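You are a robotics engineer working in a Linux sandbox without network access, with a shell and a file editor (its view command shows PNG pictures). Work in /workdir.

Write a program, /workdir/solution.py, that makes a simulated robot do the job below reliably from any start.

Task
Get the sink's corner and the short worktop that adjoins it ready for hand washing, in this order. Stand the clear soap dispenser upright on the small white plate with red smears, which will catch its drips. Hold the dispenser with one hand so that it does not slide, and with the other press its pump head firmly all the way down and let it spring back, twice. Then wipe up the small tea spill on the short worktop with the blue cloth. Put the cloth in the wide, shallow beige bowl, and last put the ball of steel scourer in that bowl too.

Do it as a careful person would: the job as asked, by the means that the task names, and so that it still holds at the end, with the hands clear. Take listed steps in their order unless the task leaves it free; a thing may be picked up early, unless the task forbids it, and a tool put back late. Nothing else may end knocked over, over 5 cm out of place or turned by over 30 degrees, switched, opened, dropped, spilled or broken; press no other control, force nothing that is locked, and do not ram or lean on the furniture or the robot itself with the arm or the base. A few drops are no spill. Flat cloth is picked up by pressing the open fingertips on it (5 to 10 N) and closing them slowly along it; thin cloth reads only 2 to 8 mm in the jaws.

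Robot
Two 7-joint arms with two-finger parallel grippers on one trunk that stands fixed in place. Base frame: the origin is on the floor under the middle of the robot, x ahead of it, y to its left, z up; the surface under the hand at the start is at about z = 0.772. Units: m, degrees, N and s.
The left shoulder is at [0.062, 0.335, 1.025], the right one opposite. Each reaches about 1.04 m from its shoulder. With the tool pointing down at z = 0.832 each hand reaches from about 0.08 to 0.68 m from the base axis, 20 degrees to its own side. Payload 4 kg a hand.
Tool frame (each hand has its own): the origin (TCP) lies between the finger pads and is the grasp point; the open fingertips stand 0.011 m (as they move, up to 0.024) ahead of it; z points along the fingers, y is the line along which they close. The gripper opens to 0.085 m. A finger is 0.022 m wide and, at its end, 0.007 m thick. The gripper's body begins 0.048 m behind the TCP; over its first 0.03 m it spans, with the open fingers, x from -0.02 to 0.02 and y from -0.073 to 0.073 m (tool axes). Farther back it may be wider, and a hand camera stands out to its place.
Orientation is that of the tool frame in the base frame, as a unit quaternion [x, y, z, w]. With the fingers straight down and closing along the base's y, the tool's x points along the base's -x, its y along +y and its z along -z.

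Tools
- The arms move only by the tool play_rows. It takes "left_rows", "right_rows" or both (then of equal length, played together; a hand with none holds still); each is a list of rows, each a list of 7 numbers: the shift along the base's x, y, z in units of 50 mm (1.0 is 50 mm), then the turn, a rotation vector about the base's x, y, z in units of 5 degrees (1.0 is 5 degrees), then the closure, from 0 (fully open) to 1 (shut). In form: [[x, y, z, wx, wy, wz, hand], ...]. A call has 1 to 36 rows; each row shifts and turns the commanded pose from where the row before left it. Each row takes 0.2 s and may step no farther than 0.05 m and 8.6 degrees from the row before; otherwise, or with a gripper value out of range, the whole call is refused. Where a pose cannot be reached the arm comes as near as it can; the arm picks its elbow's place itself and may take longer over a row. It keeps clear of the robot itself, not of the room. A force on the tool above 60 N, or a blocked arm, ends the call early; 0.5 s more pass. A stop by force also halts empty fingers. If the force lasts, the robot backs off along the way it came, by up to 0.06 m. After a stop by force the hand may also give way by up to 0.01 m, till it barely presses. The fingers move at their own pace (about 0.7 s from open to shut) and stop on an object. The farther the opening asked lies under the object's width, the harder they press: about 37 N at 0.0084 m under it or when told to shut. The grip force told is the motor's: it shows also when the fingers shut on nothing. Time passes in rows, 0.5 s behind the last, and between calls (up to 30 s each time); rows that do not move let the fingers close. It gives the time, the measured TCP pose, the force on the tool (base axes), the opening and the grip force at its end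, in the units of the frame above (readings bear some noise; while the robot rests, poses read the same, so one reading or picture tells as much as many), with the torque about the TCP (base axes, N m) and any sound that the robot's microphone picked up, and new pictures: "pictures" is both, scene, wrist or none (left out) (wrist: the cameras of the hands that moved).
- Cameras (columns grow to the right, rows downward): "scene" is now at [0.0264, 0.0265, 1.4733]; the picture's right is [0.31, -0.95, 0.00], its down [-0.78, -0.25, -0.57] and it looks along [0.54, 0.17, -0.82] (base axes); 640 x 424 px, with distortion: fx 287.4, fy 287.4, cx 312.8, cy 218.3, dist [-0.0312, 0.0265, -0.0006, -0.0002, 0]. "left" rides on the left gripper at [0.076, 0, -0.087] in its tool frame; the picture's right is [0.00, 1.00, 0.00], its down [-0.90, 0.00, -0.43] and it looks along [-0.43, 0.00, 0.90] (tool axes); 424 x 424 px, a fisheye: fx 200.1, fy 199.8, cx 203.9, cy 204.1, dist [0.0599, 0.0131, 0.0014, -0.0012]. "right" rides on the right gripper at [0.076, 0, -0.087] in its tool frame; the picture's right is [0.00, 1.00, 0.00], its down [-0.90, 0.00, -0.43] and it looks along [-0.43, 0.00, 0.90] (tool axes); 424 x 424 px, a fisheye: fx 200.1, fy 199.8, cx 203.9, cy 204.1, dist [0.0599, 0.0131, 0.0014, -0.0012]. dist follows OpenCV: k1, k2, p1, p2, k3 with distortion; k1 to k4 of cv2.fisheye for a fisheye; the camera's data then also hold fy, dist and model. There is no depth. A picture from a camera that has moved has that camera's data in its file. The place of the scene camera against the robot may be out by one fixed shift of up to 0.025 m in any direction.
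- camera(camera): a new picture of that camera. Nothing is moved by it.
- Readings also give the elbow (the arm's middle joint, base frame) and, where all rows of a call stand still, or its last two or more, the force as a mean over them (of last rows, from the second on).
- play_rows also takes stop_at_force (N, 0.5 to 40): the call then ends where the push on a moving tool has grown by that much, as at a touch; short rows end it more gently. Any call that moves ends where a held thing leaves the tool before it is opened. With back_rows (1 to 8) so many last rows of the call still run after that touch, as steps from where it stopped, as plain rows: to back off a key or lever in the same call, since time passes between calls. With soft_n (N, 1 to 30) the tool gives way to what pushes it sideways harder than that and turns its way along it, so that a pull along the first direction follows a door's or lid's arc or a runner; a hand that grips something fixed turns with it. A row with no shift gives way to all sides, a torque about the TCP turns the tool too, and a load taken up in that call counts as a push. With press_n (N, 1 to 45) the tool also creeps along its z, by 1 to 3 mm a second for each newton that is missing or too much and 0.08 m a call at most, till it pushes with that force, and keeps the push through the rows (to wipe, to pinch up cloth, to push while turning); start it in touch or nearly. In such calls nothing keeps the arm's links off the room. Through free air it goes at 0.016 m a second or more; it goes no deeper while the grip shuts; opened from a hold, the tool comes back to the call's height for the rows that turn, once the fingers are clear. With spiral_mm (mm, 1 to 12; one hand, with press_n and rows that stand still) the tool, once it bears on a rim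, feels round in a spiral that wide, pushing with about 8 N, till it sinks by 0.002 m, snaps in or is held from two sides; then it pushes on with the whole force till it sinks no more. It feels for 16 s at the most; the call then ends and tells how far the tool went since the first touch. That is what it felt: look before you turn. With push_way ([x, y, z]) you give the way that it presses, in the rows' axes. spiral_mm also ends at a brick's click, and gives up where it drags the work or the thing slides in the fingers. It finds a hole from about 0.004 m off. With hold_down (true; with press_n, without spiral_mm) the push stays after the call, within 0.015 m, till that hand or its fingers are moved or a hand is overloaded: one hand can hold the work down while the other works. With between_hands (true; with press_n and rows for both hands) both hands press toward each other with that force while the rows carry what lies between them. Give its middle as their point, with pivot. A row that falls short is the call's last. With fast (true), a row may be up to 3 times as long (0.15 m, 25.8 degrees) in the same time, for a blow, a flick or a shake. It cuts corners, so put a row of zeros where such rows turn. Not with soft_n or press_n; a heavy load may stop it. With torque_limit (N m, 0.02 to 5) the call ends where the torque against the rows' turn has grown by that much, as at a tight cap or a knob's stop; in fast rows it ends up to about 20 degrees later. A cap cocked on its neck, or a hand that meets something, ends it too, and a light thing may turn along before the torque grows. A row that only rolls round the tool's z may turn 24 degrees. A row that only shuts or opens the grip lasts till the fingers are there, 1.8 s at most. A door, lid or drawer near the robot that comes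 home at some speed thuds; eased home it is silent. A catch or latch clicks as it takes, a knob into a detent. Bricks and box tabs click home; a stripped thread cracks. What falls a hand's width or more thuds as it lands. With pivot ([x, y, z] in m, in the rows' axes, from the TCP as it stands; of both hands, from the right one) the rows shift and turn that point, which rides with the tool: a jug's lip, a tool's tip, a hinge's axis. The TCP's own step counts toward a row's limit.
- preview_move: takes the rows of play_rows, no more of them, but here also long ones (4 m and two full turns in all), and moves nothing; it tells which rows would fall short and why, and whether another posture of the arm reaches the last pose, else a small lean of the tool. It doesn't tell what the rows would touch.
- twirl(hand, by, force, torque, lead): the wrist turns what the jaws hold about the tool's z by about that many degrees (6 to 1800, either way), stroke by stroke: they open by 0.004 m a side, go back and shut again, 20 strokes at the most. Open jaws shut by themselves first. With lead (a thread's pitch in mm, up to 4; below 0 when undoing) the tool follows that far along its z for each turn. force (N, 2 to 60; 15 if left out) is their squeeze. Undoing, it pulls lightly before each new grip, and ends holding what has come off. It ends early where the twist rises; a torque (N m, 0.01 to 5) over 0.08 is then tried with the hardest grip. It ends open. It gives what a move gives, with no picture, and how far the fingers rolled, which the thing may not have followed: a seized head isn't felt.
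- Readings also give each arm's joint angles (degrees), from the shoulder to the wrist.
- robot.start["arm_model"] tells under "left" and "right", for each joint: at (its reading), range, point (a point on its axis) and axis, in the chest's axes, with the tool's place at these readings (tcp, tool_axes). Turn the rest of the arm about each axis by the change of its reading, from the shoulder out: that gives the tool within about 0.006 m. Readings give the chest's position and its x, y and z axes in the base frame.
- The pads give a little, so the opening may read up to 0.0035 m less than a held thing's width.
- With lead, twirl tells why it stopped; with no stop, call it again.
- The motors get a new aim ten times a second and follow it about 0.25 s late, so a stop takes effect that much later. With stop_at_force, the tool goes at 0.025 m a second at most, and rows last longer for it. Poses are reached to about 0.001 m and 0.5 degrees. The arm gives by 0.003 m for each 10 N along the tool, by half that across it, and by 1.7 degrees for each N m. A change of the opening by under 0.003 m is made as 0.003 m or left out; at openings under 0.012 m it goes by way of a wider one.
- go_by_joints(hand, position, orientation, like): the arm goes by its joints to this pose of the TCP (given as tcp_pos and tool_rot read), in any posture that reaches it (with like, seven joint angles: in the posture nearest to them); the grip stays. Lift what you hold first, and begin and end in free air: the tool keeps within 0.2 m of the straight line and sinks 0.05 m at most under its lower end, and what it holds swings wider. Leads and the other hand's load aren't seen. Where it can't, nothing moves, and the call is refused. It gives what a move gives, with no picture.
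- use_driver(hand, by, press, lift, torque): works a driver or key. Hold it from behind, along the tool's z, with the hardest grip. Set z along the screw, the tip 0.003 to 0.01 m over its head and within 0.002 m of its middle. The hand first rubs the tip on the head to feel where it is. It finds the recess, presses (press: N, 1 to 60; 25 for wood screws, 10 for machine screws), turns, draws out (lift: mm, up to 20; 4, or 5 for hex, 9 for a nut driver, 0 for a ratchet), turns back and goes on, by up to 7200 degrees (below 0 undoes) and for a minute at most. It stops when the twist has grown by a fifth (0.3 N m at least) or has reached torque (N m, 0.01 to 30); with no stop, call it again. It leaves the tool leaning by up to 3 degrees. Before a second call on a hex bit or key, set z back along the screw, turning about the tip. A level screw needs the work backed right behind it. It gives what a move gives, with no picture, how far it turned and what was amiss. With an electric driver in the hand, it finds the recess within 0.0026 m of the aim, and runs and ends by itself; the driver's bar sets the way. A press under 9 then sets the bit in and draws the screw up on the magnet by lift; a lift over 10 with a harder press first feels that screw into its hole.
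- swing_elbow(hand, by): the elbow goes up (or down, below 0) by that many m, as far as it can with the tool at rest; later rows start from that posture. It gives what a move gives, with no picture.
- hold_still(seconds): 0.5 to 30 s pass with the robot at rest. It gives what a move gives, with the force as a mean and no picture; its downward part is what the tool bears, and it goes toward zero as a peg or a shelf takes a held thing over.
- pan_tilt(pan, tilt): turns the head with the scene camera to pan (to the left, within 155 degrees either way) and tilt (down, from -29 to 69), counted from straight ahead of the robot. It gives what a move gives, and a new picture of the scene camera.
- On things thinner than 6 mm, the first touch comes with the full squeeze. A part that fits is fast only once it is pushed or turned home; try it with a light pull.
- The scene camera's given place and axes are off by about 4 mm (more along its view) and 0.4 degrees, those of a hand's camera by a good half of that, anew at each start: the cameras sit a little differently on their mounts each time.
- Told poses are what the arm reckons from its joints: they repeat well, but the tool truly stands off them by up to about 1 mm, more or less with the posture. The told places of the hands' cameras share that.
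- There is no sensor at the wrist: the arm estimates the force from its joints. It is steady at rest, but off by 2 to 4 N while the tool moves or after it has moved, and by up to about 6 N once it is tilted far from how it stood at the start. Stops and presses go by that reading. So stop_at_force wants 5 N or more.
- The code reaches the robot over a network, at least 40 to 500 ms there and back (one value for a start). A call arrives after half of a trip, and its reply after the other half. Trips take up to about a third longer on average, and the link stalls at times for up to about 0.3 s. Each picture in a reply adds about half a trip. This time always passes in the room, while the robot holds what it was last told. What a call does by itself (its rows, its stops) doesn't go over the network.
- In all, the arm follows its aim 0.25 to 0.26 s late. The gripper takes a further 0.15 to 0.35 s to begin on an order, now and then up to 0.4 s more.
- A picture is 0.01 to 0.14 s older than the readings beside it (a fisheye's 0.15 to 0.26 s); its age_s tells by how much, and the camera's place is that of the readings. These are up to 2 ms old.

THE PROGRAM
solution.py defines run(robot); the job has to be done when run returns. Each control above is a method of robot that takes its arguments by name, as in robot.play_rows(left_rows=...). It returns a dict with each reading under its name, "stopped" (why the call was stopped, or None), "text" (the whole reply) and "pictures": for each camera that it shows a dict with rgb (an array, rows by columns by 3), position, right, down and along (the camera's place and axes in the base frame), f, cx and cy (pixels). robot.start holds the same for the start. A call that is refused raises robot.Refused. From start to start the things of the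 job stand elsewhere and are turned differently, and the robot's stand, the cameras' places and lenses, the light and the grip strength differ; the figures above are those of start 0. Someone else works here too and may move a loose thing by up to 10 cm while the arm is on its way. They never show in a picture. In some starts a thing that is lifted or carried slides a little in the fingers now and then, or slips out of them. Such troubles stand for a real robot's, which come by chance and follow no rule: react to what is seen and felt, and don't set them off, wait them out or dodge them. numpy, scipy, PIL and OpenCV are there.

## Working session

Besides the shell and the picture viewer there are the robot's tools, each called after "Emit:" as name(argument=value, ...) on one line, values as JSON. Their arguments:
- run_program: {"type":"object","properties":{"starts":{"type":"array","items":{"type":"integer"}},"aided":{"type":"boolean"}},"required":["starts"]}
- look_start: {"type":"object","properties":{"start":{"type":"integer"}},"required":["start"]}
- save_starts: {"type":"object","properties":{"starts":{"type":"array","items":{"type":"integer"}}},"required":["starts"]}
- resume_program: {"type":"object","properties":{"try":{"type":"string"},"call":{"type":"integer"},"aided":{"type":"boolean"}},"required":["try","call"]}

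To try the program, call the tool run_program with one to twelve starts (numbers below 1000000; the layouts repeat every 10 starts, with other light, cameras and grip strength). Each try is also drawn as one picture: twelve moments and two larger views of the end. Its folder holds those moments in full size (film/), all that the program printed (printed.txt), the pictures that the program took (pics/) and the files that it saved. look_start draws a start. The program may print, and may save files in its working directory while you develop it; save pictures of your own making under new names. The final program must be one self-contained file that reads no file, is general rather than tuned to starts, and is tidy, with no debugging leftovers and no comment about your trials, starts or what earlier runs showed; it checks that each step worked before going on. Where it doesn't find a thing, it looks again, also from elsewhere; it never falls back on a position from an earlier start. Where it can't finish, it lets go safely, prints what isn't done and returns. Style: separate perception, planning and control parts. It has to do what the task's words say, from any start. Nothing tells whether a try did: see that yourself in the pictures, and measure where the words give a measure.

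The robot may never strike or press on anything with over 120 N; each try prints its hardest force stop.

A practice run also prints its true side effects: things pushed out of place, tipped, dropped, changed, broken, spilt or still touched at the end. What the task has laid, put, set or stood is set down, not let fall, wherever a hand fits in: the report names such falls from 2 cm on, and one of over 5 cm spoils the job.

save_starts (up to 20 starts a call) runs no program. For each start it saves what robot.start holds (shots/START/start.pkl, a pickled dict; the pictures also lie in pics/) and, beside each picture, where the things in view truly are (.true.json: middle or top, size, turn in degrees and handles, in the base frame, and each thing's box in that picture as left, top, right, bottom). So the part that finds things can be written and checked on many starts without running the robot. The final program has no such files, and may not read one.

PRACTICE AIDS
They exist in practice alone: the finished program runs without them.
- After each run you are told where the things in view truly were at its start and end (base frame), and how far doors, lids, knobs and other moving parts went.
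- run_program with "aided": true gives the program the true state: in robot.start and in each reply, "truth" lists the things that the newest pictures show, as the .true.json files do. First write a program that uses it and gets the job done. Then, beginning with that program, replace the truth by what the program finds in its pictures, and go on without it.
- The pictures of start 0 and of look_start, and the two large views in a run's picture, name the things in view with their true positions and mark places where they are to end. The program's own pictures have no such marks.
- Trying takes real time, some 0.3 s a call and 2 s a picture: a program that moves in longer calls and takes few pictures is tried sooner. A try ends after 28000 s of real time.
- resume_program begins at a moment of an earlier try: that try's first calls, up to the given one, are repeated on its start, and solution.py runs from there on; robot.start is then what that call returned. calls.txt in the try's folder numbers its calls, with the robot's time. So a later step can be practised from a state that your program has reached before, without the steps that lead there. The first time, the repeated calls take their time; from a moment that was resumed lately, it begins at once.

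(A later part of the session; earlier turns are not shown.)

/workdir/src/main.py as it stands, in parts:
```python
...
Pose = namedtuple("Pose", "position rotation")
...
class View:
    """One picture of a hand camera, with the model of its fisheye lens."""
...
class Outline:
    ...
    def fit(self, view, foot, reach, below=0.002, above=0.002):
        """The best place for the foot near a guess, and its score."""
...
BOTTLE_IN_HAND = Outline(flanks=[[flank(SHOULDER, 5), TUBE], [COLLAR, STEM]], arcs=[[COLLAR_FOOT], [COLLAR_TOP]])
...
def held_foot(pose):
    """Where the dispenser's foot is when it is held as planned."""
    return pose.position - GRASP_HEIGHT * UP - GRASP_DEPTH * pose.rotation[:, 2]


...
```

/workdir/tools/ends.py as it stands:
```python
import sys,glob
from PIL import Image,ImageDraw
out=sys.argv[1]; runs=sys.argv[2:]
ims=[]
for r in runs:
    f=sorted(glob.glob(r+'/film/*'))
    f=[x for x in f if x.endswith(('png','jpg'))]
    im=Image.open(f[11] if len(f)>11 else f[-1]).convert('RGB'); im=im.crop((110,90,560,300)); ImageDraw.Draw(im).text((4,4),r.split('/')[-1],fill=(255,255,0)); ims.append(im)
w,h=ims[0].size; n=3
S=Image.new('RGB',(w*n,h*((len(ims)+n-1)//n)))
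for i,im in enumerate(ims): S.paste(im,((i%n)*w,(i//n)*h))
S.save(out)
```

Emit:
run_program(starts=[71230,82341,93452,104563,215674,326785,437896,548907,659018,760129,871231,982347])

```text
start 71230: the program ran to its end; ended at 230 s after 163 calls; force stops 0; side effects: none; picture: runs/027_start71230/film.png
truly, at the start (base frame, m): clear soap dispenser middle [0.627, -0.197, 0.972], turned 77.0 degrees; side plate middle [0.447, -0.08, 0.91], turned -90.0 degrees; soap pump middle [0.634, -0.195, 1.056], slid to -0.0 (shut 0.0, open 0.009); blue scouring cloth middle [0.594, 0.129, 0.912], its own corners [[0.539, 0.162, 0.901], [0.561, 0.072, 0.901], [0.639, 0.106, 0.931], [0.639, 0.192, 0.901]], 94% lying open; pasta bowl middle [0.37, 0.408, 0.922], turned -170.0 degrees; steel scourer middle [0.697, 0.202, 0.912], turned -26.0 degrees
truly, at the end (base frame, m): clear soap dispenser middle [0.45, -0.081, 0.978], turned 136.0 degrees; side plate middle [0.448, -0.08, 0.91], turned -90.0 degrees; soap pump middle [0.452, -0.074, 1.062], slid to -0.0 (shut 0.0, open 0.009); blue scouring cloth middle [0.367, 0.405, 0.916], its own corners [[0.307, 0.421, 0.924], [0.349, 0.345, 0.925], [0.41, 0.385, 0.932], [0.409, 0.443, 0.91]], 86% lying open; pasta bowl middle [0.37, 0.408, 0.922], turned -170.0 degrees; steel scourer middle [0.358, 0.404, 0.926], turned 12.0 degrees; creased paper towel middle [0.729, -0.287, 0.932], its own corners [[0.725, -0.225, 0.9], [0.762, -0.316, 0.9], [0.781, -0.339, 0.961], [0.711, -0.247, 0.973]], 29% lying open; yellow sponge middle [0.782, -0.388, 0.911]
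truly, parts that move: soap pump slides from 0 (shut) to 9 (open) mm: -0 at the start, -0 to 9 on the way, -0 at the end; hot tap turns from 0 (shut) to 90 (open) degrees: 0 at the start, 0 to 0 on the way, 0 at the end; swivel spout turns from 0 (shut) to 80 (open) degrees: 0 at the start, 0 to 0 on the way, 0 at the end; cold tap turns from 0 (shut) to 90 (open) degrees: 0 at the start, 0 to 0 on the way, 0 at the end; right pan cupboard door turns from 0 (shut) to 108 (open) degrees: 0 at the start, 0 to 0 on the way, 0 at the end; food waste caddy lid turns from 0 (shut) to 108 (open) degrees: -0 at the start, -0 to -0 on the way, -0 at the end; food waste caddy handle turns from -94 (shut) to 94 (open) degrees: -94 at the start, -94 to -94 on the way, -94 at the end; left pan cupboard door turns from 0 (shut) to 108 (open) degrees: 0 at the start, 0 to 0 on the way, 0 at the end
The job is done.

start 82341: the program ran to its end; ended at 168 s after 156 calls; force stops 0; side effects: none; picture: runs/027_start82341/film.png
truly, at the start (base frame, m): clear soap dispenser middle [0.511, -0.206, 0.972], turned 128.0 degrees; side plate middle [0.447, -0.03, 0.91], turned -90.0 degrees; soap pump middle [0.514, -0.199, 1.056], slid to -0.0 (shut 0.0, open 0.009); blue scouring cloth middle [0.594, 0.179, 0.912], its own corners [[0.539, 0.212, 0.901], [0.561, 0.122, 0.901], [0.639, 0.156, 0.931], [0.639, 0.242, 0.901]], 94% lying open; pasta bowl middle [0.336, 0.471, 0.922], turned 180.0 degrees; steel scourer middle [0.735, 0.08, 0.912], turned -45.0 degrees
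truly, at the end (base frame, m): clear soap dispenser middle [0.449, -0.03, 0.978], turned 138.0 degrees; side plate middle [0.448, -0.03, 0.91], turned -90.0 degrees; soap pump middle [0.451, -0.023, 1.062], slid to -0.0 (shut 0.0, open 0.009); blue scouring cloth middle [0.342, 0.479, 0.917], its own corners [[0.284, 0.463, 0.907], [0.356, 0.42, 0.913], [0.389, 0.484, 0.933], [0.368, 0.518, 0.916]], 79% lying open; pasta bowl middle [0.336, 0.471, 0.922], turned 180.0 degrees; steel scourer middle [0.34, 0.46, 0.927], turned 27.0 degrees; creased paper towel middle [0.729, -0.237, 0.932], its own corners [[0.725, -0.175, 0.9], [0.762, -0.266, 0.9], [0.781, -0.289, 0.961], [0.711, -0.197, 0.973]], 29% lying open; yellow sponge middle [0.782, -0.338, 0.911]
truly, parts that move: soap pump slides from 0 (shut) to 9 (open) mm: -0 at the start, -0 to 9 on the way, -0 at the end; hot tap turns from 0 (shut) to 90 (open) degrees: 0 at the start, 0 to 0 on the way, 0 at the end; cold tap turns from 0 (shut) to 90 (open) degrees: 0 at the start, 0 to 0 on the way, 0 at the end; right pan cupboard door turns from 0 (shut) to 108 (open) degrees: 0 at the start, 0 to 0 on the way, 0 at the end; food waste caddy lid turns from 0 (shut) to 108 (open) degrees: -0 at the start, -0 to -0 on the way, -0 at the end; food waste caddy handle turns from -94 (shut) to 94 (open) degrees: -94 at the start, -94 to -94 on the way, -94 at the end; left pan cupboard door turns from 0 (shut) to 108 (open) degrees: 0 at the start, 0 to 0 on the way, 0 at the end
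The job is done.

start 93452: the program ran to its end; ended at 187 s after 154 calls; force stops 0; side effects: none; picture: runs/027_start93452/film.png
truly, at the start (base frame, m): clear soap dispenser middle [0.658, -0.276, 0.972], turned 113.0 degrees; side plate middle [0.447, -0.08, 0.91], turned -90.0 degrees; soap pump middle [0.663, -0.27, 1.056], slid to -0.0 (shut 0.0, open 0.009); blue scouring cloth middle [0.594, 0.129, 0.912], its own corners [[0.539, 0.162, 0.901], [0.561, 0.072, 0.901], [0.639, 0.106, 0.931], [0.639, 0.192, 0.901]], 94% lying open; pasta bowl middle [0.374, 0.413, 0.922], turned -46.0 degrees; steel scourer middle [0.775, 0.059, 0.912], turned -130.0 degrees; hot tap middle [0.705, -0.623, 1.15], turned to 0.0 degrees (shut 0.0, open 90.0)
truly, at the end (base frame, m): clear soap dispenser middle [0.446, -0.085, 0.978], turned 158.0 degrees; side plate middle [0.448, -0.08, 0.91], turned -90.0 degrees; soap pump middle [0.446, -0.077, 1.062], slid to -0.0 (shut 0.0, open 0.009); blue scouring cloth middle [0.372, 0.42, 0.917], its own corners [[0.318, 0.419, 0.914], [0.355, 0.363, 0.906], [0.417, 0.404, 0.934], [0.413, 0.449, 0.911]], 76% lying open; pasta bowl middle [0.374, 0.413, 0.922], turned -46.0 degrees; steel scourer middle [0.367, 0.401, 0.923], turned -88.0 degrees; hot tap middle [0.705, -0.623, 1.15], turned to 0.0 degrees (shut 0.0, open 90.0); creased paper towel middle [0.729, -0.287, 0.932], its own corners [[0.725, -0.225, 0.9], [0.762, -0.316, 0.9], [0.781, -0.339, 0.961], [0.711, -0.247, 0.973]], 29% lying open; yellow sponge middle [0.782, -0.388, 0.911]
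truly, parts that move: soap pump slides from 0 (shut) to 9 (open) mm: -0 at the start, -0 to 9 on the way, -0 at the end; hot tap turns from 0 (shut) to 90 (open) degrees: 0 at the start, 0 to 0 on the way, 0 at the end; right pan cupboard door turns from 0 (shut) to 108 (open) degrees: 0 at the start, 0 to 0 on the way, 0 at the end; food waste caddy lid turns from 0 (shut) to 108 (open) degrees: -0 at the start, -0 to -0 on the way, -0 at the end; food waste caddy handle turns from -94 (shut) to 94 (open) degrees: -94 at the start, -94 to -94 on the way, -94 at the end; left pan cupboard door turns from 0 (shut) to 108 (open) degrees: 0 at the start, 0 to 0 on the way, 0 at the end
The job is done.

start 104563: the program ran to its end; ended at 331 s after 226 calls; force stops 0; side effects: none; picture: runs/027_start104563/film.png
truly, at the start (base frame, m): clear soap dispenser middle [0.529, -0.293, 0.972], turned -172.0 degrees; side plate middle [0.397, -0.08, 0.91], turned -90.0 degrees; soap pump middle [0.525, -0.287, 1.056], slid to -0.0 (shut 0.0, open 0.009); blue scouring cloth middle [0.544, 0.129, 0.912], its own corners [[0.489, 0.162, 0.901], [0.511, 0.072, 0.901], [0.589, 0.106, 0.931], [0.589, 0.192, 0.901]], 94% lying open; pasta bowl middle [0.409, 0.386, 0.922], turned 111.0 degrees; steel scourer middle [0.731, 0.018, 0.912], turned -82.0 degrees
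truly, at the end (base frame, m): clear soap dispenser middle [0.386, -0.066, 0.978], turned 180.0 degrees; side plate middle [0.388, -0.067, 0.91], turned -93.0 degrees; soap pump middle [0.382, -0.059, 1.062], slid to -0.0 (shut 0.0, open 0.009); blue scouring cloth middle [0.41, 0.395, 0.916], its own corners [[0.348, 0.401, 0.922], [0.391, 0.339, 0.907], [0.455, 0.384, 0.933], [0.437, 0.464, 0.944]], 92% lying open; pasta bowl middle [0.409, 0.386, 0.922], turned 111.0 degrees; steel scourer middle [0.411, 0.383, 0.923], turned -39.0 degrees; creased paper towel middle [0.679, -0.287, 0.932], its own corners [[0.675, -0.225, 0.9], [0.712, -0.316, 0.9], [0.731, -0.339, 0.961], [0.661, -0.247, 0.973]], 29% lying open; yellow sponge middle [0.732, -0.388, 0.911]; coffee pot middle [0.69, 0.39, 1.0], turned -120.0 degrees
truly, parts that move: soap pump slides from 0 (shut) to 9 (open) mm: -0 at the start, -0 to 9 on the way, -0 at the end; hot tap turns from 0 (shut) to 90 (open) degrees: 0 at the start, 0 to 0 on the way, 0 at the end; swivel spout turns from 0 (shut) to 80 (open) degrees: 0 at the start, 0 to 0 on the way, 0 at the end; cold tap turns from 0 (shut) to 90 (open) degrees: 0 at the start, 0 to 0 on the way, 0 at the end; right pan cupboard door turns from 0 (shut) to 108 (open) degrees: 0 at the start, 0 to 0 on the way, 0 at the end; food waste caddy handle turns from -94 (shut) to 94 (open) degrees: -94 at the start, -94 to -94 on the way, -94 at the end; food waste caddy lid turns from 0 (shut) to 108 (open) degrees: -0 at the start, -0 to -0 on the way, -0 at the end
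A try to stand the dispenser on the plate ended early: the dispenser has slid down in the fingers.
A try to stand the dispenser on the plate ended early: the dispenser has slid down in the fingers.
The job is done.

start 215674: the program ran to its end; ended at 212 s after 190 calls; force stops 0; side effects: none; picture: runs/027_start215674/film.png
truly, at the start (base frame, m): clear soap dispenser middle [0.538, -0.257, 0.972], turned -12.0 degrees; side plate middle [0.447, -0.08, 0.91], turned -90.0 degrees; soap pump middle [0.54, -0.265, 1.056], slid to -0.0 (shut 0.0, open 0.009); blue scouring cloth middle [0.594, 0.129, 0.912], its own corners [[0.539, 0.162, 0.901], [0.561, 0.072, 0.901], [0.639, 0.106, 0.931], [0.639, 0.192, 0.901]], 94% lying open; pasta bowl middle [0.381, 0.406, 0.922], turned -33.0 degrees; steel scourer middle [0.752, 0.07, 0.912], turned 139.0 degrees
truly, at the end (base frame, m): clear soap dispenser middle [0.448, -0.071, 0.978], turned 137.0 degrees; side plate middle [0.448, -0.08, 0.91], turned -90.0 degrees; soap pump middle [0.45, -0.064, 1.062], slid to -0.0 (shut 0.0, open 0.009); blue scouring cloth middle [0.383, 0.416, 0.916], its own corners [[0.322, 0.425, 0.922], [0.36, 0.359, 0.907], [0.428, 0.402, 0.93], [0.413, 0.482, 0.945]], 91% lying open; pasta bowl middle [0.381, 0.406, 0.922], turned -33.0 degrees; steel scourer middle [0.382, 0.408, 0.925], turned -175.0 degrees; creased paper towel middle [0.729, -0.287, 0.932], its own corners [[0.725, -0.225, 0.9], [0.762, -0.316, 0.9], [0.781, -0.339, 0.961], [0.711, -0.247, 0.973]], 29% lying open; yellow sponge middle [0.782, -0.388, 0.911]
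truly, parts that move: soap pump slides from 0 (shut) to 9 (open) mm: -0 at the start, -0 to 9 on the way, -0 at the end; hot tap turns from 0 (shut) to 90 (open) degrees: 0 at the start, 0 to 0 on the way, 0 at the end; swivel spout turns from 0 (shut) to 80 (open) degrees: 0 at the start, 0 to 0 on the way, 0 at the end; cold tap turns from 0 (shut) to 90 (open) degrees: 0 at the start, 0 to 0 on the way, 0 at the end; right pan cupboard door turns from 0 (shut) to 108 (open) degrees: 0 at the start, 0 to 0 on the way, 0 at the end; food waste caddy lid turns from 0 (shut) to 108 (open) degrees: -0 at the start, -0 to -0 on the way, -0 at the end; food waste caddy handle turns from -94 (shut) to 94 (open) degrees: -94 at the start, -94 to -94 on the way, -94 at the end; left pan cupboard door turns from 0 (shut) to 108 (open) degrees: 0 at the start, 0 to 0 on the way, 0 at the end
The job is done.

start 326785: the program ran to its end; ended at 228 s after 167 calls; force stops 0; side effects: none; picture: runs/027_start326785/film.png
truly, at the start (base frame, m): clear soap dispenser middle [0.639, -0.245, 0.972], turned 150.0 degrees; side plate middle [0.447, -0.13, 0.91], turned -90.0 degrees; soap pump middle [0.64, -0.237, 1.056], slid to -0.0 (shut 0.0, open 0.009); blue scouring cloth middle [0.594, 0.079, 0.912], its own corners [[0.539, 0.112, 0.901], [0.561, 0.022, 0.901], [0.639, 0.056, 0.931], [0.639, 0.142, 0.901]], 94% lying open; pasta bowl middle [0.353, 0.32, 0.922], turned 176.0 degrees; steel scourer middle [0.685, -0.041, 0.912], turned -109.0 degrees
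truly, at the end (base frame, m): clear soap dispenser middle [0.448, -0.132, 0.978], turned 166.0 degrees; side plate middle [0.447, -0.13, 0.91], turned -90.0 degrees; soap pump middle [0.446, -0.125, 1.062], slid to -0.0 (shut 0.0, open 0.009); blue scouring cloth middle [0.356, 0.328, 0.916], its own corners [[0.3, 0.354, 0.923], [0.319, 0.282, 0.907], [0.394, 0.303, 0.933], [0.405, 0.383, 0.943]], 90% lying open; pasta bowl middle [0.353, 0.32, 0.922], turned 176.0 degrees; steel scourer middle [0.352, 0.318, 0.923], turned -81.0 degrees; creased paper towel middle [0.729, -0.337, 0.932], its own corners [[0.725, -0.275, 0.9], [0.762, -0.366, 0.9], [0.781, -0.389, 0.961], [0.711, -0.297, 0.973]], 29% lying open; yellow sponge middle [0.782, -0.438, 0.911]; coffee pot middle [0.74, 0.34, 1.0], turned -120.0 degrees
truly, parts that move: soap pump slides from 0 (shut) to 9 (open) mm: -0 at the start, -0 to 9 on the way, -0 at the end; hot tap turns from 0 (shut) to 90 (open) degrees: 0 at the start, 0 to 0 on the way, 0 at the end; swivel spout turns from 0 (shut) to 80 (open) degrees: 0 at the start, 0 to 0 on the way, 0 at the end; right pan cupboard door turns from 0 (shut) to 108 (open) degrees: 0 at the start, 0 to 0 on the way, 0 at the end; food waste caddy lid turns from 0 (shut) to 108 (open) degrees: -0 at the start, -0 to -0 on the way, -0 at the end; food waste caddy handle turns from -94 (shut) to 94 (open) degrees: -94 at the start, -94 to -94 on the way, -94 at the end; left pan cupboard door turns from 0 (shut) to 108 (open) degrees: 0 at the start, 0 to 0 on the way, 0 at the end
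The job is done.

start 437896: the program ran to its end; ended at 224 s after 190 calls; force stops 0; side effects: none; picture: runs/027_start437896/film.png
truly, at the start (base frame, m): clear soap dispenser middle [0.428, -0.216, 0.972], turned -81.0 degrees; side plate middle [0.447, -0.03, 0.91], turned -90.0 degrees; soap pump middle [0.422, -0.221, 1.056], slid to -0.0 (shut 0.0, open 0.009); blue scouring cloth middle [0.594, 0.179, 0.912], its own corners [[0.539, 0.212, 0.901], [0.561, 0.122, 0.901], [0.639, 0.156, 0.931], [0.639, 0.242, 0.901]], 94% lying open; pasta bowl middle [0.351, 0.397, 0.922], turned -14.0 degrees; steel scourer middle [0.705, 0.065, 0.912], turned 34.0 degrees
truly, at the end (base frame, m): clear soap dispenser middle [0.443, -0.025, 0.978], turned 171.0 degrees; side plate middle [0.448, -0.03, 0.91], turned -90.0 degrees; soap pump middle [0.441, -0.017, 1.062], slid to -0.0 (shut 0.0, open 0.009); blue scouring cloth middle [0.353, 0.406, 0.916], its own corners [[0.298, 0.391, 0.907], [0.332, 0.349, 0.907], [0.403, 0.399, 0.928], [0.366, 0.476, 0.944]], 87% lying open; pasta bowl middle [0.351, 0.397, 0.922], turned -14.0 degrees; steel scourer middle [0.364, 0.393, 0.928], turned 86.0 degrees; creased paper towel middle [0.729, -0.237, 0.932], its own corners [[0.725, -0.175, 0.9], [0.762, -0.266, 0.9], [0.781, -0.289, 0.961], [0.711, -0.197, 0.973]], 29% lying open; yellow sponge middle [0.782, -0.338, 0.911]
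truly, parts that move: soap pump slides from 0 (shut) to 9 (open) mm: -0 at the start, -0 to 9 on the way, -0 at the end; hot tap turns from 0 (shut) to 90 (open) degrees: 0 at the start, 0 to 0 on the way, 0 at the end; cold tap turns from 0 (shut) to 90 (open) degrees: 0 at the start, 0 to 0 on the way, 0 at the end; right pan cupboard door turns from 0 (shut) to 108 (open) degrees: 0 at the start, 0 to 0 on the way, 0 at the end; food waste caddy lid turns from 0 (shut) to 108 (open) degrees: -0 at the start, -0 to -0 on the way, -0 at the end; food waste caddy handle turns from -94 (shut) to 94 (open) degrees: -94 at the start, -94 to -94 on the way, -94 at the end
The job is done.

start 548907: the program ran to its end; ended at 238 s after 202 calls; force stops 0; side effects: none; picture: runs/027_start548907/film.png
truly, at the start (base frame, m): clear soap dispenser middle [0.524, -0.19, 0.972], turned -105.0 degrees; side plate middle [0.447, -0.03, 0.91], turned -90.0 degrees; soap pump middle [0.516, -0.192, 1.056], slid to -0.0 (shut 0.0, open 0.009); blue scouring cloth middle [0.594, 0.179, 0.912], its own corners [[0.539, 0.212, 0.901], [0.561, 0.122, 0.901], [0.639, 0.156, 0.931], [0.639, 0.242, 0.901]], 94% lying open; pasta bowl middle [0.376, 0.433, 0.922], turned -127.0 degrees; steel scourer middle [0.741, 0.174, 0.912], turned 169.0 degrees
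truly, at the end (base frame, m): clear soap dispenser middle [0.445, -0.034, 0.978], turned -180.0 degrees; side plate middle [0.448, -0.03, 0.91], turned -90.0 degrees; soap pump middle [0.441, -0.027, 1.062], slid to -0.0 (shut 0.0, open 0.009); blue scouring cloth middle [0.378, 0.441, 0.916], its own corners [[0.324, 0.421, 0.907], [0.366, 0.384, 0.907], [0.433, 0.446, 0.92], [0.382, 0.513, 0.943]], 90% lying open; pasta bowl middle [0.376, 0.433, 0.922], turned -127.0 degrees; steel scourer middle [0.368, 0.443, 0.928], turned -157.0 degrees; creased paper towel middle [0.729, -0.237, 0.932], its own corners [[0.725, -0.175, 0.9], [0.762, -0.266, 0.9], [0.781, -0.289, 0.961], [0.711, -0.197, 0.973]], 29% lying open; yellow sponge middle [0.782, -0.338, 0.911]
truly, parts that move: soap pump slides from 0 (shut) to 9 (open) mm: -0 at the start, -0 to 9 on the way, -0 at the end; hot tap turns from 0 (shut) to 90 (open) degrees: 0 at the start, 0 to 0 on the way, 0 at the end; cold tap turns from 0 (shut) to 90 (open) degrees: 0 at the start, 0 to 0 on the way, 0 at the end; right pan cupboard door turns from 0 (shut) to 108 (open) degrees: 0 at the start, 0 to 0 on the way, 0 at the end; food waste caddy lid turns from 0 (shut) to 108 (open) degrees: -0 at the start, -0 to -0 on the way, -0 at the end; food waste caddy handle turns from -94 (shut) to 94 (open) degrees: -94 at the start, -94 to -94 on the way, -94 at the end; left pan cupboard door turns from 0 (shut) to 108 (open) degrees: 0 at the start, 0 to 0 on the way, 0 at the end
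A try to stand the dispenser on the plate ended early: the dispenser has slid down in the fingers.
The job is done.

start 659018: the program ran to its end; ended at 220 s after 190 calls; force stops 0; side effects: none; picture: runs/027_start659018/film.png
truly, at the start (base frame, m): clear soap dispenser middle [0.498, -0.193, 0.972], turned -25.0 degrees; side plate middle [0.447, -0.03, 0.91], turned -90.0 degrees; soap pump middle [0.498, -0.201, 1.056], slid to -0.0 (shut 0.0, open 0.009); blue scouring cloth middle [0.594, 0.179, 0.912], its own corners [[0.539, 0.212, 0.901], [0.561, 0.122, 0.901], [0.639, 0.156, 0.931], [0.639, 0.242, 0.901]], 94% lying open; pasta bowl middle [0.371, 0.422, 0.922], turned -175.0 degrees; steel scourer middle [0.774, 0.016, 0.912], turned 96.0 degrees
truly, at the end (base frame, m): clear soap dispenser middle [0.449, -0.03, 0.978], turned 115.0 degrees; side plate middle [0.448, -0.03, 0.91], turned -90.0 degrees; soap pump middle [0.454, -0.024, 1.062], slid to -0.0 (shut 0.0, open 0.009); blue scouring cloth middle [0.37, 0.433, 0.916], its own corners [[0.309, 0.443, 0.926], [0.348, 0.376, 0.907], [0.414, 0.419, 0.933], [0.403, 0.498, 0.944]], 92% lying open; pasta bowl middle [0.371, 0.422, 0.922], turned -175.0 degrees; steel scourer middle [0.369, 0.414, 0.922], turned 140.0 degrees; creased paper towel middle [0.729, -0.237, 0.932], its own corners [[0.725, -0.175, 0.9], [0.762, -0.266, 0.9], [0.781, -0.289, 0.961], [0.711, -0.197, 0.973]], 29% lying open; yellow sponge middle [0.782, -0.338, 0.911]
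truly, parts that move: soap pump slides from 0 (shut) to 9 (open) mm: -0 at the start, -0 to 9 on the way, -0 at the end; hot tap turns from 0 (shut) to 90 (open) degrees: 0 at the start, 0 to 0 on the way, 0 at the end; cold tap turns from 0 (shut) to 90 (open) degrees: 0 at the start, 0 to 0 on the way, 0 at the end; right pan cupboard door turns from 0 (shut) to 108 (open) degrees: 0 at the start, 0 to 0 on the way, 0 at the end; food waste caddy lid turns from 0 (shut) to 108 (open) degrees: -0 at the start, -0 to -0 on the way, -0 at the end; food waste caddy handle turns from -94 (shut) to 94 (open) degrees: -94 at the start, -94 to -94 on the way, -94 at the end; left pan cupboard door turns from 0 (shut) to 108 (open) degrees: 0 at the start, 0 to 0 on the way, 0 at the end
The job is done.

start 760129: the program ran to its end; ended at 186 s after 164 calls; force stops 0; side effects: none; picture: runs/027_start760129/film.png
truly, at the start (base frame, m): clear soap dispenser middle [0.586, -0.261, 0.972], turned -162.0 degrees; side plate middle [0.447, -0.08, 0.91], turned -90.0 degrees; soap pump middle [0.581, -0.256, 1.056], slid to -0.0 (shut 0.0, open 0.009); blue scouring cloth middle [0.594, 0.129, 0.912], its own corners [[0.539, 0.162, 0.901], [0.561, 0.072, 0.901], [0.639, 0.106, 0.931], [0.639, 0.192, 0.901]], 94% lying open; pasta bowl middle [0.398, 0.391, 0.922], turned -5.0 degrees; steel scourer middle [0.773, 0.112, 0.912], turned 121.0 degrees
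truly, at the end (base frame, m): clear soap dispenser middle [0.444, -0.081, 0.978], turned -177.0 degrees; side plate middle [0.448, -0.08, 0.91], turned -90.0 degrees; soap pump middle [0.441, -0.074, 1.062], slid to -0.0 (shut 0.0, open 0.009); blue scouring cloth middle [0.399, 0.401, 0.916], its own corners [[0.339, 0.418, 0.925], [0.372, 0.347, 0.907], [0.441, 0.383, 0.933], [0.438, 0.463, 0.945]], 91% lying open; pasta bowl middle [0.398, 0.391, 0.922], turned -5.0 degrees; steel scourer middle [0.396, 0.383, 0.922], turned 157.0 degrees; creased paper towel middle [0.729, -0.287, 0.932], its own corners [[0.725, -0.225, 0.9], [0.762, -0.316, 0.9], [0.781, -0.339, 0.961], [0.711, -0.247, 0.973]], 29% lying open; yellow sponge middle [0.782, -0.388, 0.911]
truly, parts that move: soap pump slides from 0 (shut) to 9 (open) mm: -0 at the start, -0 to 9 on the way, -0 at the end; hot tap turns from 0 (shut) to 90 (open) degrees: 0 at the start, 0 to 0 on the way, 0 at the end; cold tap turns from 0 (shut) to 90 (open) degrees: 0 at the start, 0 to 0 on the way, 0 at the end; right pan cupboard door turns from 0 (shut) to 108 (open) degrees: 0 at the start, 0 to 0 on the way, 0 at the end; food waste caddy lid turns from 0 (shut) to 108 (open) degrees: -0 at the start, -0 to -0 on the way, -0 at the end; food waste caddy handle turns from -94 (shut) to 94 (open) degrees: -94 at the start, -94 to -94 on the way, -94 at the end; left pan cupboard door turns from 0 (shut) to 108 (open) degrees: 0 at the start, 0 to 0 on the way, 0 at the end
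The job is done.

start 871231: the program ran to its end; ended at 176 s after 154 calls; force stops 0; side effects: none; picture: runs/027_start871231/film.png
truly, at the start (base frame, m): clear soap dispenser middle [0.511, -0.206, 0.972], turned 128.0 degrees; side plate middle [0.447, -0.03, 0.91], turned -90.0 degrees; soap pump middle [0.514, -0.199, 1.056], slid to -0.0 (shut 0.0, open 0.009); blue scouring cloth middle [0.594, 0.179, 0.912], its own corners [[0.539, 0.212, 0.901], [0.561, 0.122, 0.901], [0.639, 0.156, 0.931], [0.639, 0.242, 0.901]], 94% lying open; pasta bowl middle [0.336, 0.471, 0.922], turned 180.0 degrees; steel scourer middle [0.735, 0.08, 0.912], turned -45.0 degrees
truly, at the end (base frame, m): clear soap dispenser middle [0.445, -0.028, 0.978], turned 141.0 degrees; side plate middle [0.448, -0.03, 0.91], turned -90.0 degrees; soap pump middle [0.447, -0.021, 1.062], slid to -0.0 (shut 0.0, open 0.009); blue scouring cloth middle [0.33, 0.483, 0.917], its own corners [[0.269, 0.481, 0.928], [0.316, 0.424, 0.906], [0.379, 0.477, 0.929], [0.351, 0.554, 0.945]], 91% lying open; pasta bowl middle [0.336, 0.471, 0.922], turned 180.0 degrees; steel scourer middle [0.339, 0.467, 0.923], turned 15.0 degrees; creased paper towel middle [0.729, -0.237, 0.932], its own corners [[0.725, -0.175, 0.9], [0.762, -0.266, 0.9], [0.781, -0.289, 0.961], [0.711, -0.197, 0.973]], 29% lying open; yellow sponge middle [0.782, -0.338, 0.911]
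truly, parts that move: soap pump slides from 0 (shut) to 9 (open) mm: -0 at the start, -0 to 9 on the way, -0 at the end; hot tap turns from 0 (shut) to 90 (open) degrees: 0 at the start, 0 to 0 on the way, 0 at the end; swivel spout turns from 0 (shut) to 80 (open) degrees: 0 at the start, 0 to 0 on the way, 0 at the end; cold tap turns from 0 (shut) to 90 (open) degrees: 0 at the start, 0 to 0 on the way, 0 at the end; right pan cupboard door turns from 0 (shut) to 108 (open) degrees: 0 at the start, 0 to 0 on the way, 0 at the end; food waste caddy lid turns from 0 (shut) to 108 (open) degrees: -0 at the start, -0 to -0 on the way, -0 at the end; food waste caddy handle turns from -94 (shut) to 94 (open) degrees: -94 at the start, -94 to -94 on the way, -94 at the end; left pan cupboard door turns from 0 (shut) to 108 (open) degrees: 0 at the start, 0 to 0 on the way, 0 at the end
The job is done.

start 982347: the program ran to its end; ended at 200 s after 179 calls; force stops 0; side effects: none; picture: runs/027_start982347/film.png
truly, at the start (base frame, m): clear soap dispenser middle [0.524, -0.19, 0.972], turned -105.0 degrees; side plate middle [0.447, -0.03, 0.91], turned -90.0 degrees; soap pump middle [0.516, -0.192, 1.056], slid to -0.0 (shut 0.0, open 0.009); blue scouring cloth middle [0.594, 0.179, 0.912], its own corners [[0.539, 0.212, 0.901], [0.561, 0.122, 0.901], [0.639, 0.156, 0.931], [0.639, 0.242, 0.901]], 94% lying open; pasta bowl middle [0.376, 0.433, 0.922], turned -127.0 degrees; steel scourer middle [0.741, 0.174, 0.912], turned 169.0 degrees
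truly, at the end (base frame, m): clear soap dispenser middle [0.444, -0.032, 0.978], turned 180.0 degrees; side plate middle [0.448, -0.03, 0.91], turned -90.0 degrees; soap pump middle [0.441, -0.025, 1.062], slid to -0.0 (shut 0.0, open 0.009); blue scouring cloth middle [0.379, 0.441, 0.917], its own corners [[0.323, 0.43, 0.907], [0.358, 0.387, 0.907], [0.427, 0.433, 0.93], [0.395, 0.511, 0.944]], 88% lying open; pasta bowl middle [0.376, 0.433, 0.922], turned -127.0 degrees; steel scourer middle [0.389, 0.422, 0.929], turned -141.0 degrees; creased paper towel middle [0.729, -0.237, 0.932], its own corners [[0.725, -0.175, 0.9], [0.762, -0.266, 0.9], [0.781, -0.289, 0.961], [0.711, -0.197, 0.973]], 29% lying open; yellow sponge middle [0.782, -0.338, 0.911]
truly, parts that move: soap pump slides from 0 (shut) to 9 (open) mm: -0 at the start, -0 to 9 on the way, -0 at the end; hot tap turns from 0 (shut) to 90 (open) degrees: 0 at the start, 0 to 0 on the way, 0 at the end; cold tap turns from 0 (shut) to 90 (open) degrees: 0 at the start, 0 to 0 on the way, 0 at the end; right pan cupboard door turns from 0 (shut) to 108 (open) degrees: 0 at the start, 0 to 0 on the way, 0 at the end; food waste caddy lid turns from 0 (shut) to 108 (open) degrees: -0 at the start, -0 to -0 on the way, -0 at the end; food waste caddy handle turns from -94 (shut) to 94 (open) degrees: -94 at the start, -94 to -94 on the way, -94 at the end; left pan cupboard door turns from 0 (shut) to 108 (open) degrees: 0 at the start, 0 to 0 on the way, 0 at the end
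The job is done.
```

```bash
cd /workdir && python tools/ends.py view/ends.png runs/027_* && ls runs/027_start104563 runs/027_start104563/pics | head -100 | tr '\n' ' '; echo; sed -n 1,85p runs/027_start104563/calls.txt | cut -c1-170; cat tools/sheet.py
```

```text
runs/027_start104563: calls.txt film film.png pics printed.txt solution.py  runs/027_start104563/pics: 000_left.json 000_left.png 000_right.json 000_right.png 000_scene.json 000_scene.png 004_left.json 004_left.png 005_right.json 005_right.png 008_right.json 008_right.png 011_right.json 011_right.png 013_right.json 013_right.png 016_right.json 016_right.png 017_left.json 017_left.png 019_right.json 019_right.png 023_right.json 023_right.png 024_left.json 024_left.png 029_right.json 029_right.png 030_left.json 030_left.png 035_right.json 035_right.png 036_left.json 036_left.png 048_left.json 048_left.png 049_right.json 049_right.png 052_right.json 052_right.png 055_right.json 055_right.png 057_right.json 057_right.png 060_right.json 060_right.png 061_left.json 061_left.png 063_right.json 063_right.png 067_right.json 067_right.png 068_left.json 068_left.png 077_left.json 077_left.png 078_right.json 078_right.png 082_right.json 082_right.png 084_right.json 084_right.png 087_right.json 087_right.png 089_right.json 089_right.png 090_left.json 090_left.png 093_right.json 093_right.png 096_right.json 096_right.png 097_left.json 097_left.png 100_right.json 100_right.png 101_left.json 101_left.png 103_right.json 103_right.png 104_left.json 104_left.png 107_right.json 107_right.png 108_left.json 108_left.png 110_right.json 110_right.png 111_left.json 111_left.png 116_right.json 
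1 4.8 s go_by_joints
2 6.5 s play_rows
3 6.9 s camera
4 7.5 s camera
5 8.8 s preview_move
6 10.3 s play_rows
7 10.7 s camera
8 12.8 s play_rows
9 13.2 s camera
10 15.4 s play_rows
11 15.9 s camera
12 18.6 s play_rows
13 19.0 s camera
14 19.6 s camera
15 22.1 s play_rows
16 22.5 s camera
17 23.2 s preview_move
18 24.9 s play_rows
19 25.4 s camera
20 26.0 s camera
21 28.8 s play_rows
22 30.1 s play_rows
23 31.5 s play_rows
24 31.9 s camera
25 32.6 s camera
26 34.7 s play_rows
27 36.0 s play_rows
28 37.4 s play_rows
29 37.8 s camera
30 38.5 s camera
31 40.1 s play_rows
32 41.5 s play_rows
33 42.9 s play_rows
34 44.8 s play_rows
35 46.5 s play_rows
36 48.9 s play_rows
37 50.6 s play_rows
38 52.4 s play_rows
39 52.8 s camera
40 53.6 s camera
41 54.7 s preview_move
42 56.5 s play_rows
43 56.9 s camera
44 59.1 s play_rows
45 59.5 s camera
46 61.5 s play_rows
47 62.0 s camera
48 64.8 s play_rows
49 65.2 s camera
50 65.9 s camera
51 68.6 s play_rows
52 69.0 s camera
53 69.7 s preview_move
54 71.9 s play_rows
55 72.3 s camera
56 72.9 s camera
57 74.6 s play_rows
58 77.0 s play_rows
59 78.5 s play_rows
60 80.9 s play_rows
61 82.7 s play_rows
62 84.5 s play_rows
63 85.0 s camera
64 85.7 s camera
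65 86.9 s preview_move
66 88.6 s play_rows
67 89.0 s camera
68 91.1 s play_rows
69 91.5 s camera
70 93.7 s play_rows
71 94.1 s camera
72 96.8 s play_rows
73 97.2 s camera
74 97.9 s camera
75 100.4 s play_rows
76 100.8 s camera
77 101.5 s preview_move
78 103.2 s play_rows
79 103.6 s camera
80 104.3 s camera
81 106.3 s play_rows
82 106.8 s camera
83 107.4 s camera
84 109.4 s play_rows
85 109.9 s camera
import pickle,sys,glob
from PIL import Image,ImageDraw
run,cam,out=sys.argv[1:4]; sel=[int(a) for a in sys.argv[4:]]
ims=[]
for f in sorted(glob.glob(run+'/rep_*.pkl')):
    k=int(f[-7:-4])
    if sel and k not in sel: continue
    r=pickle.load(open(f,'rb'))
    if cam in r['pictures']:
        im=Image.fromarray(r['pictures'][cam]['rgb']); ImageDraw.Draw(im).text((4,4),str(k),fill=(255,255,0)); ims.append(im)
w,h=ims[0].size; n=min(len(ims),2 if w>500 else 3)
S=Image.new('RGB',(w*n,h*((len(ims)+n-1)//n)))
for i,im in enumerate(ims): S.paste(im,((i%n)*w,(i//n)*h))
S.save(out)
```

View /workdir/view/ends.png

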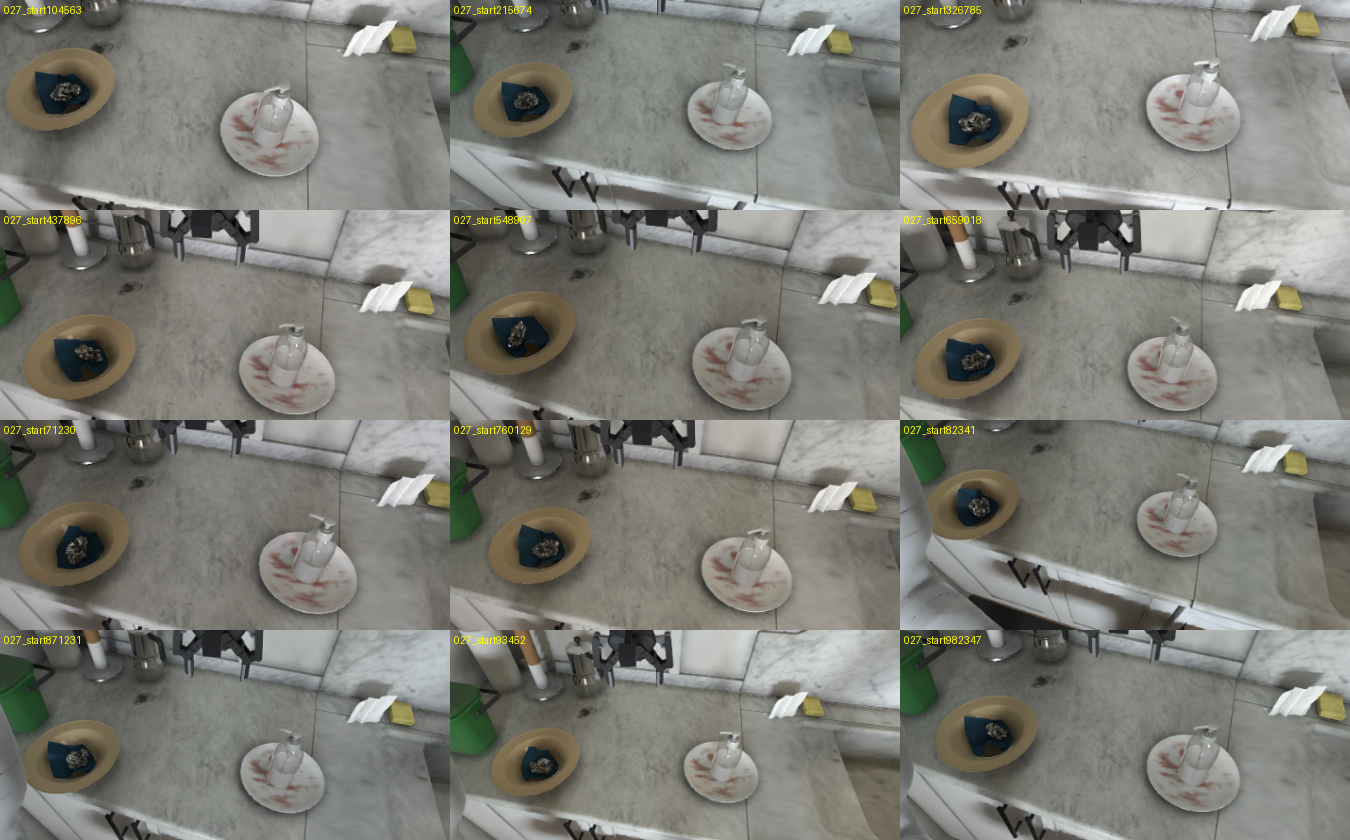

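```bash
cd /workdir && cat > tools/pics.py <<'E'
import sys
from PIL import Image,ImageDraw
run,out=sys.argv[1:3]; names=sys.argv[3:]
ims=[]
for n in names:
    im=Image.open(f'{run}/pics/{n}.png').convert('RGB').resize((340,340)); ImageDraw.Draw(im).text((4,4),n,fill=(255,255,0)); ims.append(im)
n=min(4,len(ims)); S=Image.new('RGB',(340*n,340*((len(ims)+n-1)//n)))
for i,im in enumerate(ims): S.paste(im,((i%n)*340,(i//n)*340))
S.save(out)
E
python tools/pics.py runs/027_start104563 view/s.png 023_right 029_right 035_right 049_right 024_left 030_left 036_left 048_left 063_right 067_right 068_left 078_right
```

```text
(no output)
```

View /workdir/view/s.png

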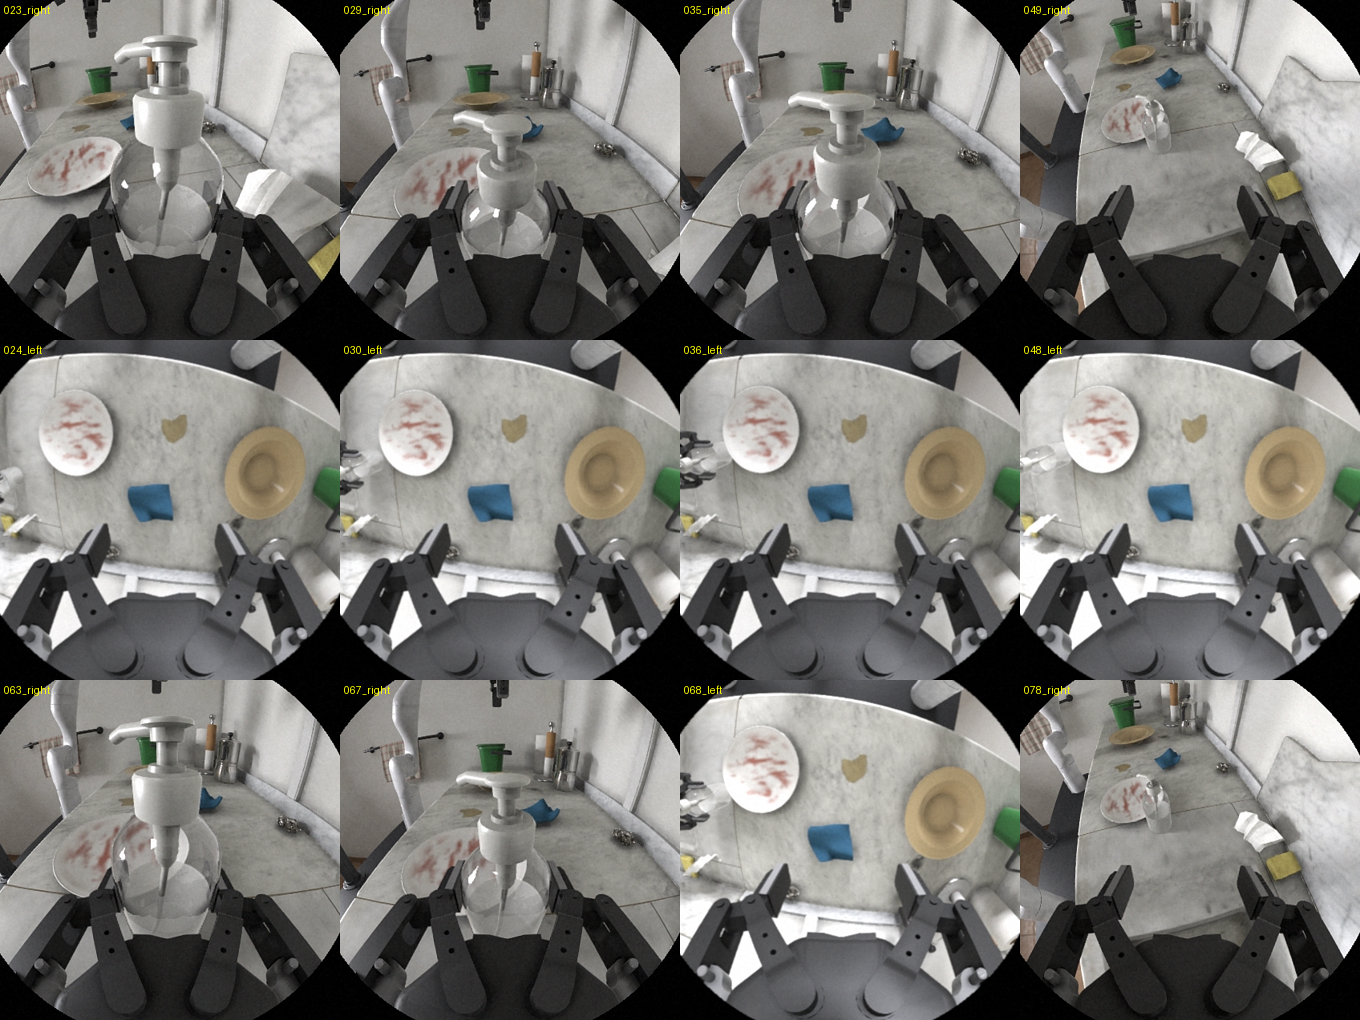

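```bash
cd /workdir && cat runs/027_start104563/pics/029_right.json | head -c 900; echo; cat > dev/t40.py <<'E'
import sys,json,numpy as np
sys.path.insert(0,'/workdir/src')
from main import *
from PIL import Image
def load(run,n,opening=0.0635):
    j=json.load(open(f'{run}/pics/{n}.json')); j['rgb']=np.array(Image.open(f'{run}/pics/{n}.png').convert('RGB'))
    v=View(j,opening)
    M=View.MOUNT_AXES/np.linalg.norm(View.MOUNT_AXES,axis=1,keepdims=True)
    R=v.axes.T@M
    return v,Pose(v.origin-R@View.MOUNT_PLACE,R)
if __name__=='__main__':
    run=sys.argv[1]
    for n in sys.argv[2:]:
        v,p=load(run,n)
        e=held_foot(p)
        f,s=BOTTLE_IN_HAND.fit(v,e,0.008,below=0.040,above=0.008)
        f2,s2=BOTTLE_IN_HAND.fit(v,e,0.024,below=0.050,above=0.008)
        print(n,'tcp',p.position.round(4),'off',(f-e).round(4),round(s,2),'wide',(f2-e).round(4),round(s2,2))
E
python dev/t40.py runs/027_start104563 016_right 019_right 023_right 029_right 035_right 060_right 063_right 067_right; ls runs/027_start548907/pics | grep png | head -24 | tr '\n' ' '
```

```text
{"position": [0.4711, -0.2699, 1.0843], "right": [0.9987, -0.0499, -0.0041], "down": [-0.0322, -0.5783, -0.8151], "along": [0.0383, 0.8143, -0.5792], "f": 200.1, "cx": 203.9, "cy": 204.1, "fy": 199.8, "dist": [0.0599, 0.0131, 0.0014, -0.0012], "model": "fisheye", "age_s": 0.255}
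016_right tcp [ 0.5339 -0.2839  0.9621] off [-0.001  -0.002  -0.0022] 0.41 wide [-0.001  -0.002  -0.0022] 0.41
019_right tcp [ 0.5338 -0.2841  0.9622] off [ 0.001  -0.002  -0.0022] 0.41 wide [ 0.001  -0.002  -0.0022] 0.41
023_right tcp [ 0.5326 -0.2838  0.9941] off [ 0.002  -0.002  -0.0024] 0.4 wide [ 0.002  -0.002  -0.0024] 0.4
029_right tcp [ 0.4744 -0.1973  0.9945] off [0.     0.0055 0.0088] 0.17 wide [0.0005 0.008  0.0076] 0.16
035_right tcp [ 0.4525 -0.1658  0.9841] off [ 0.002  -0.0075 -0.0244] 0.28 wide [ 0.002  -0.0075 -0.0244] 0.28
060_right tcp [ 0.4556 -0.1764  0.9619] off [-0.0005  0.0005 -0.002 ] 0.44 wide [-0.0005  0.0005 -0.002 ] 0.44
063_right tcp [ 0.4553 -0.1765  0.9621] off [ 0.002   0.001  -0.0022] 0.43 wide [ 0.002   0.001  -0.0022] 0.43
067_right tcp [ 0.4552 -0.1766  0.9934] off [ 0.0015  0.0045 -0.0262] 0.32 wide [ 0.0015  0.0045 -0.0262] 0.32
000_left.png 000_right.png 000_scene.png 004_left.png 005_right.png 008_right.png 011_right.png 013_right.png 017_right.png 018_left.png 020_right.png 023_right.png 024_left.png 033_left.png 034_right.png 038_right.png 040_right.png 042_right.png 045_right.png 046_left.png 048_right.png 051_right.png 052_left.png 055_right.png 
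```

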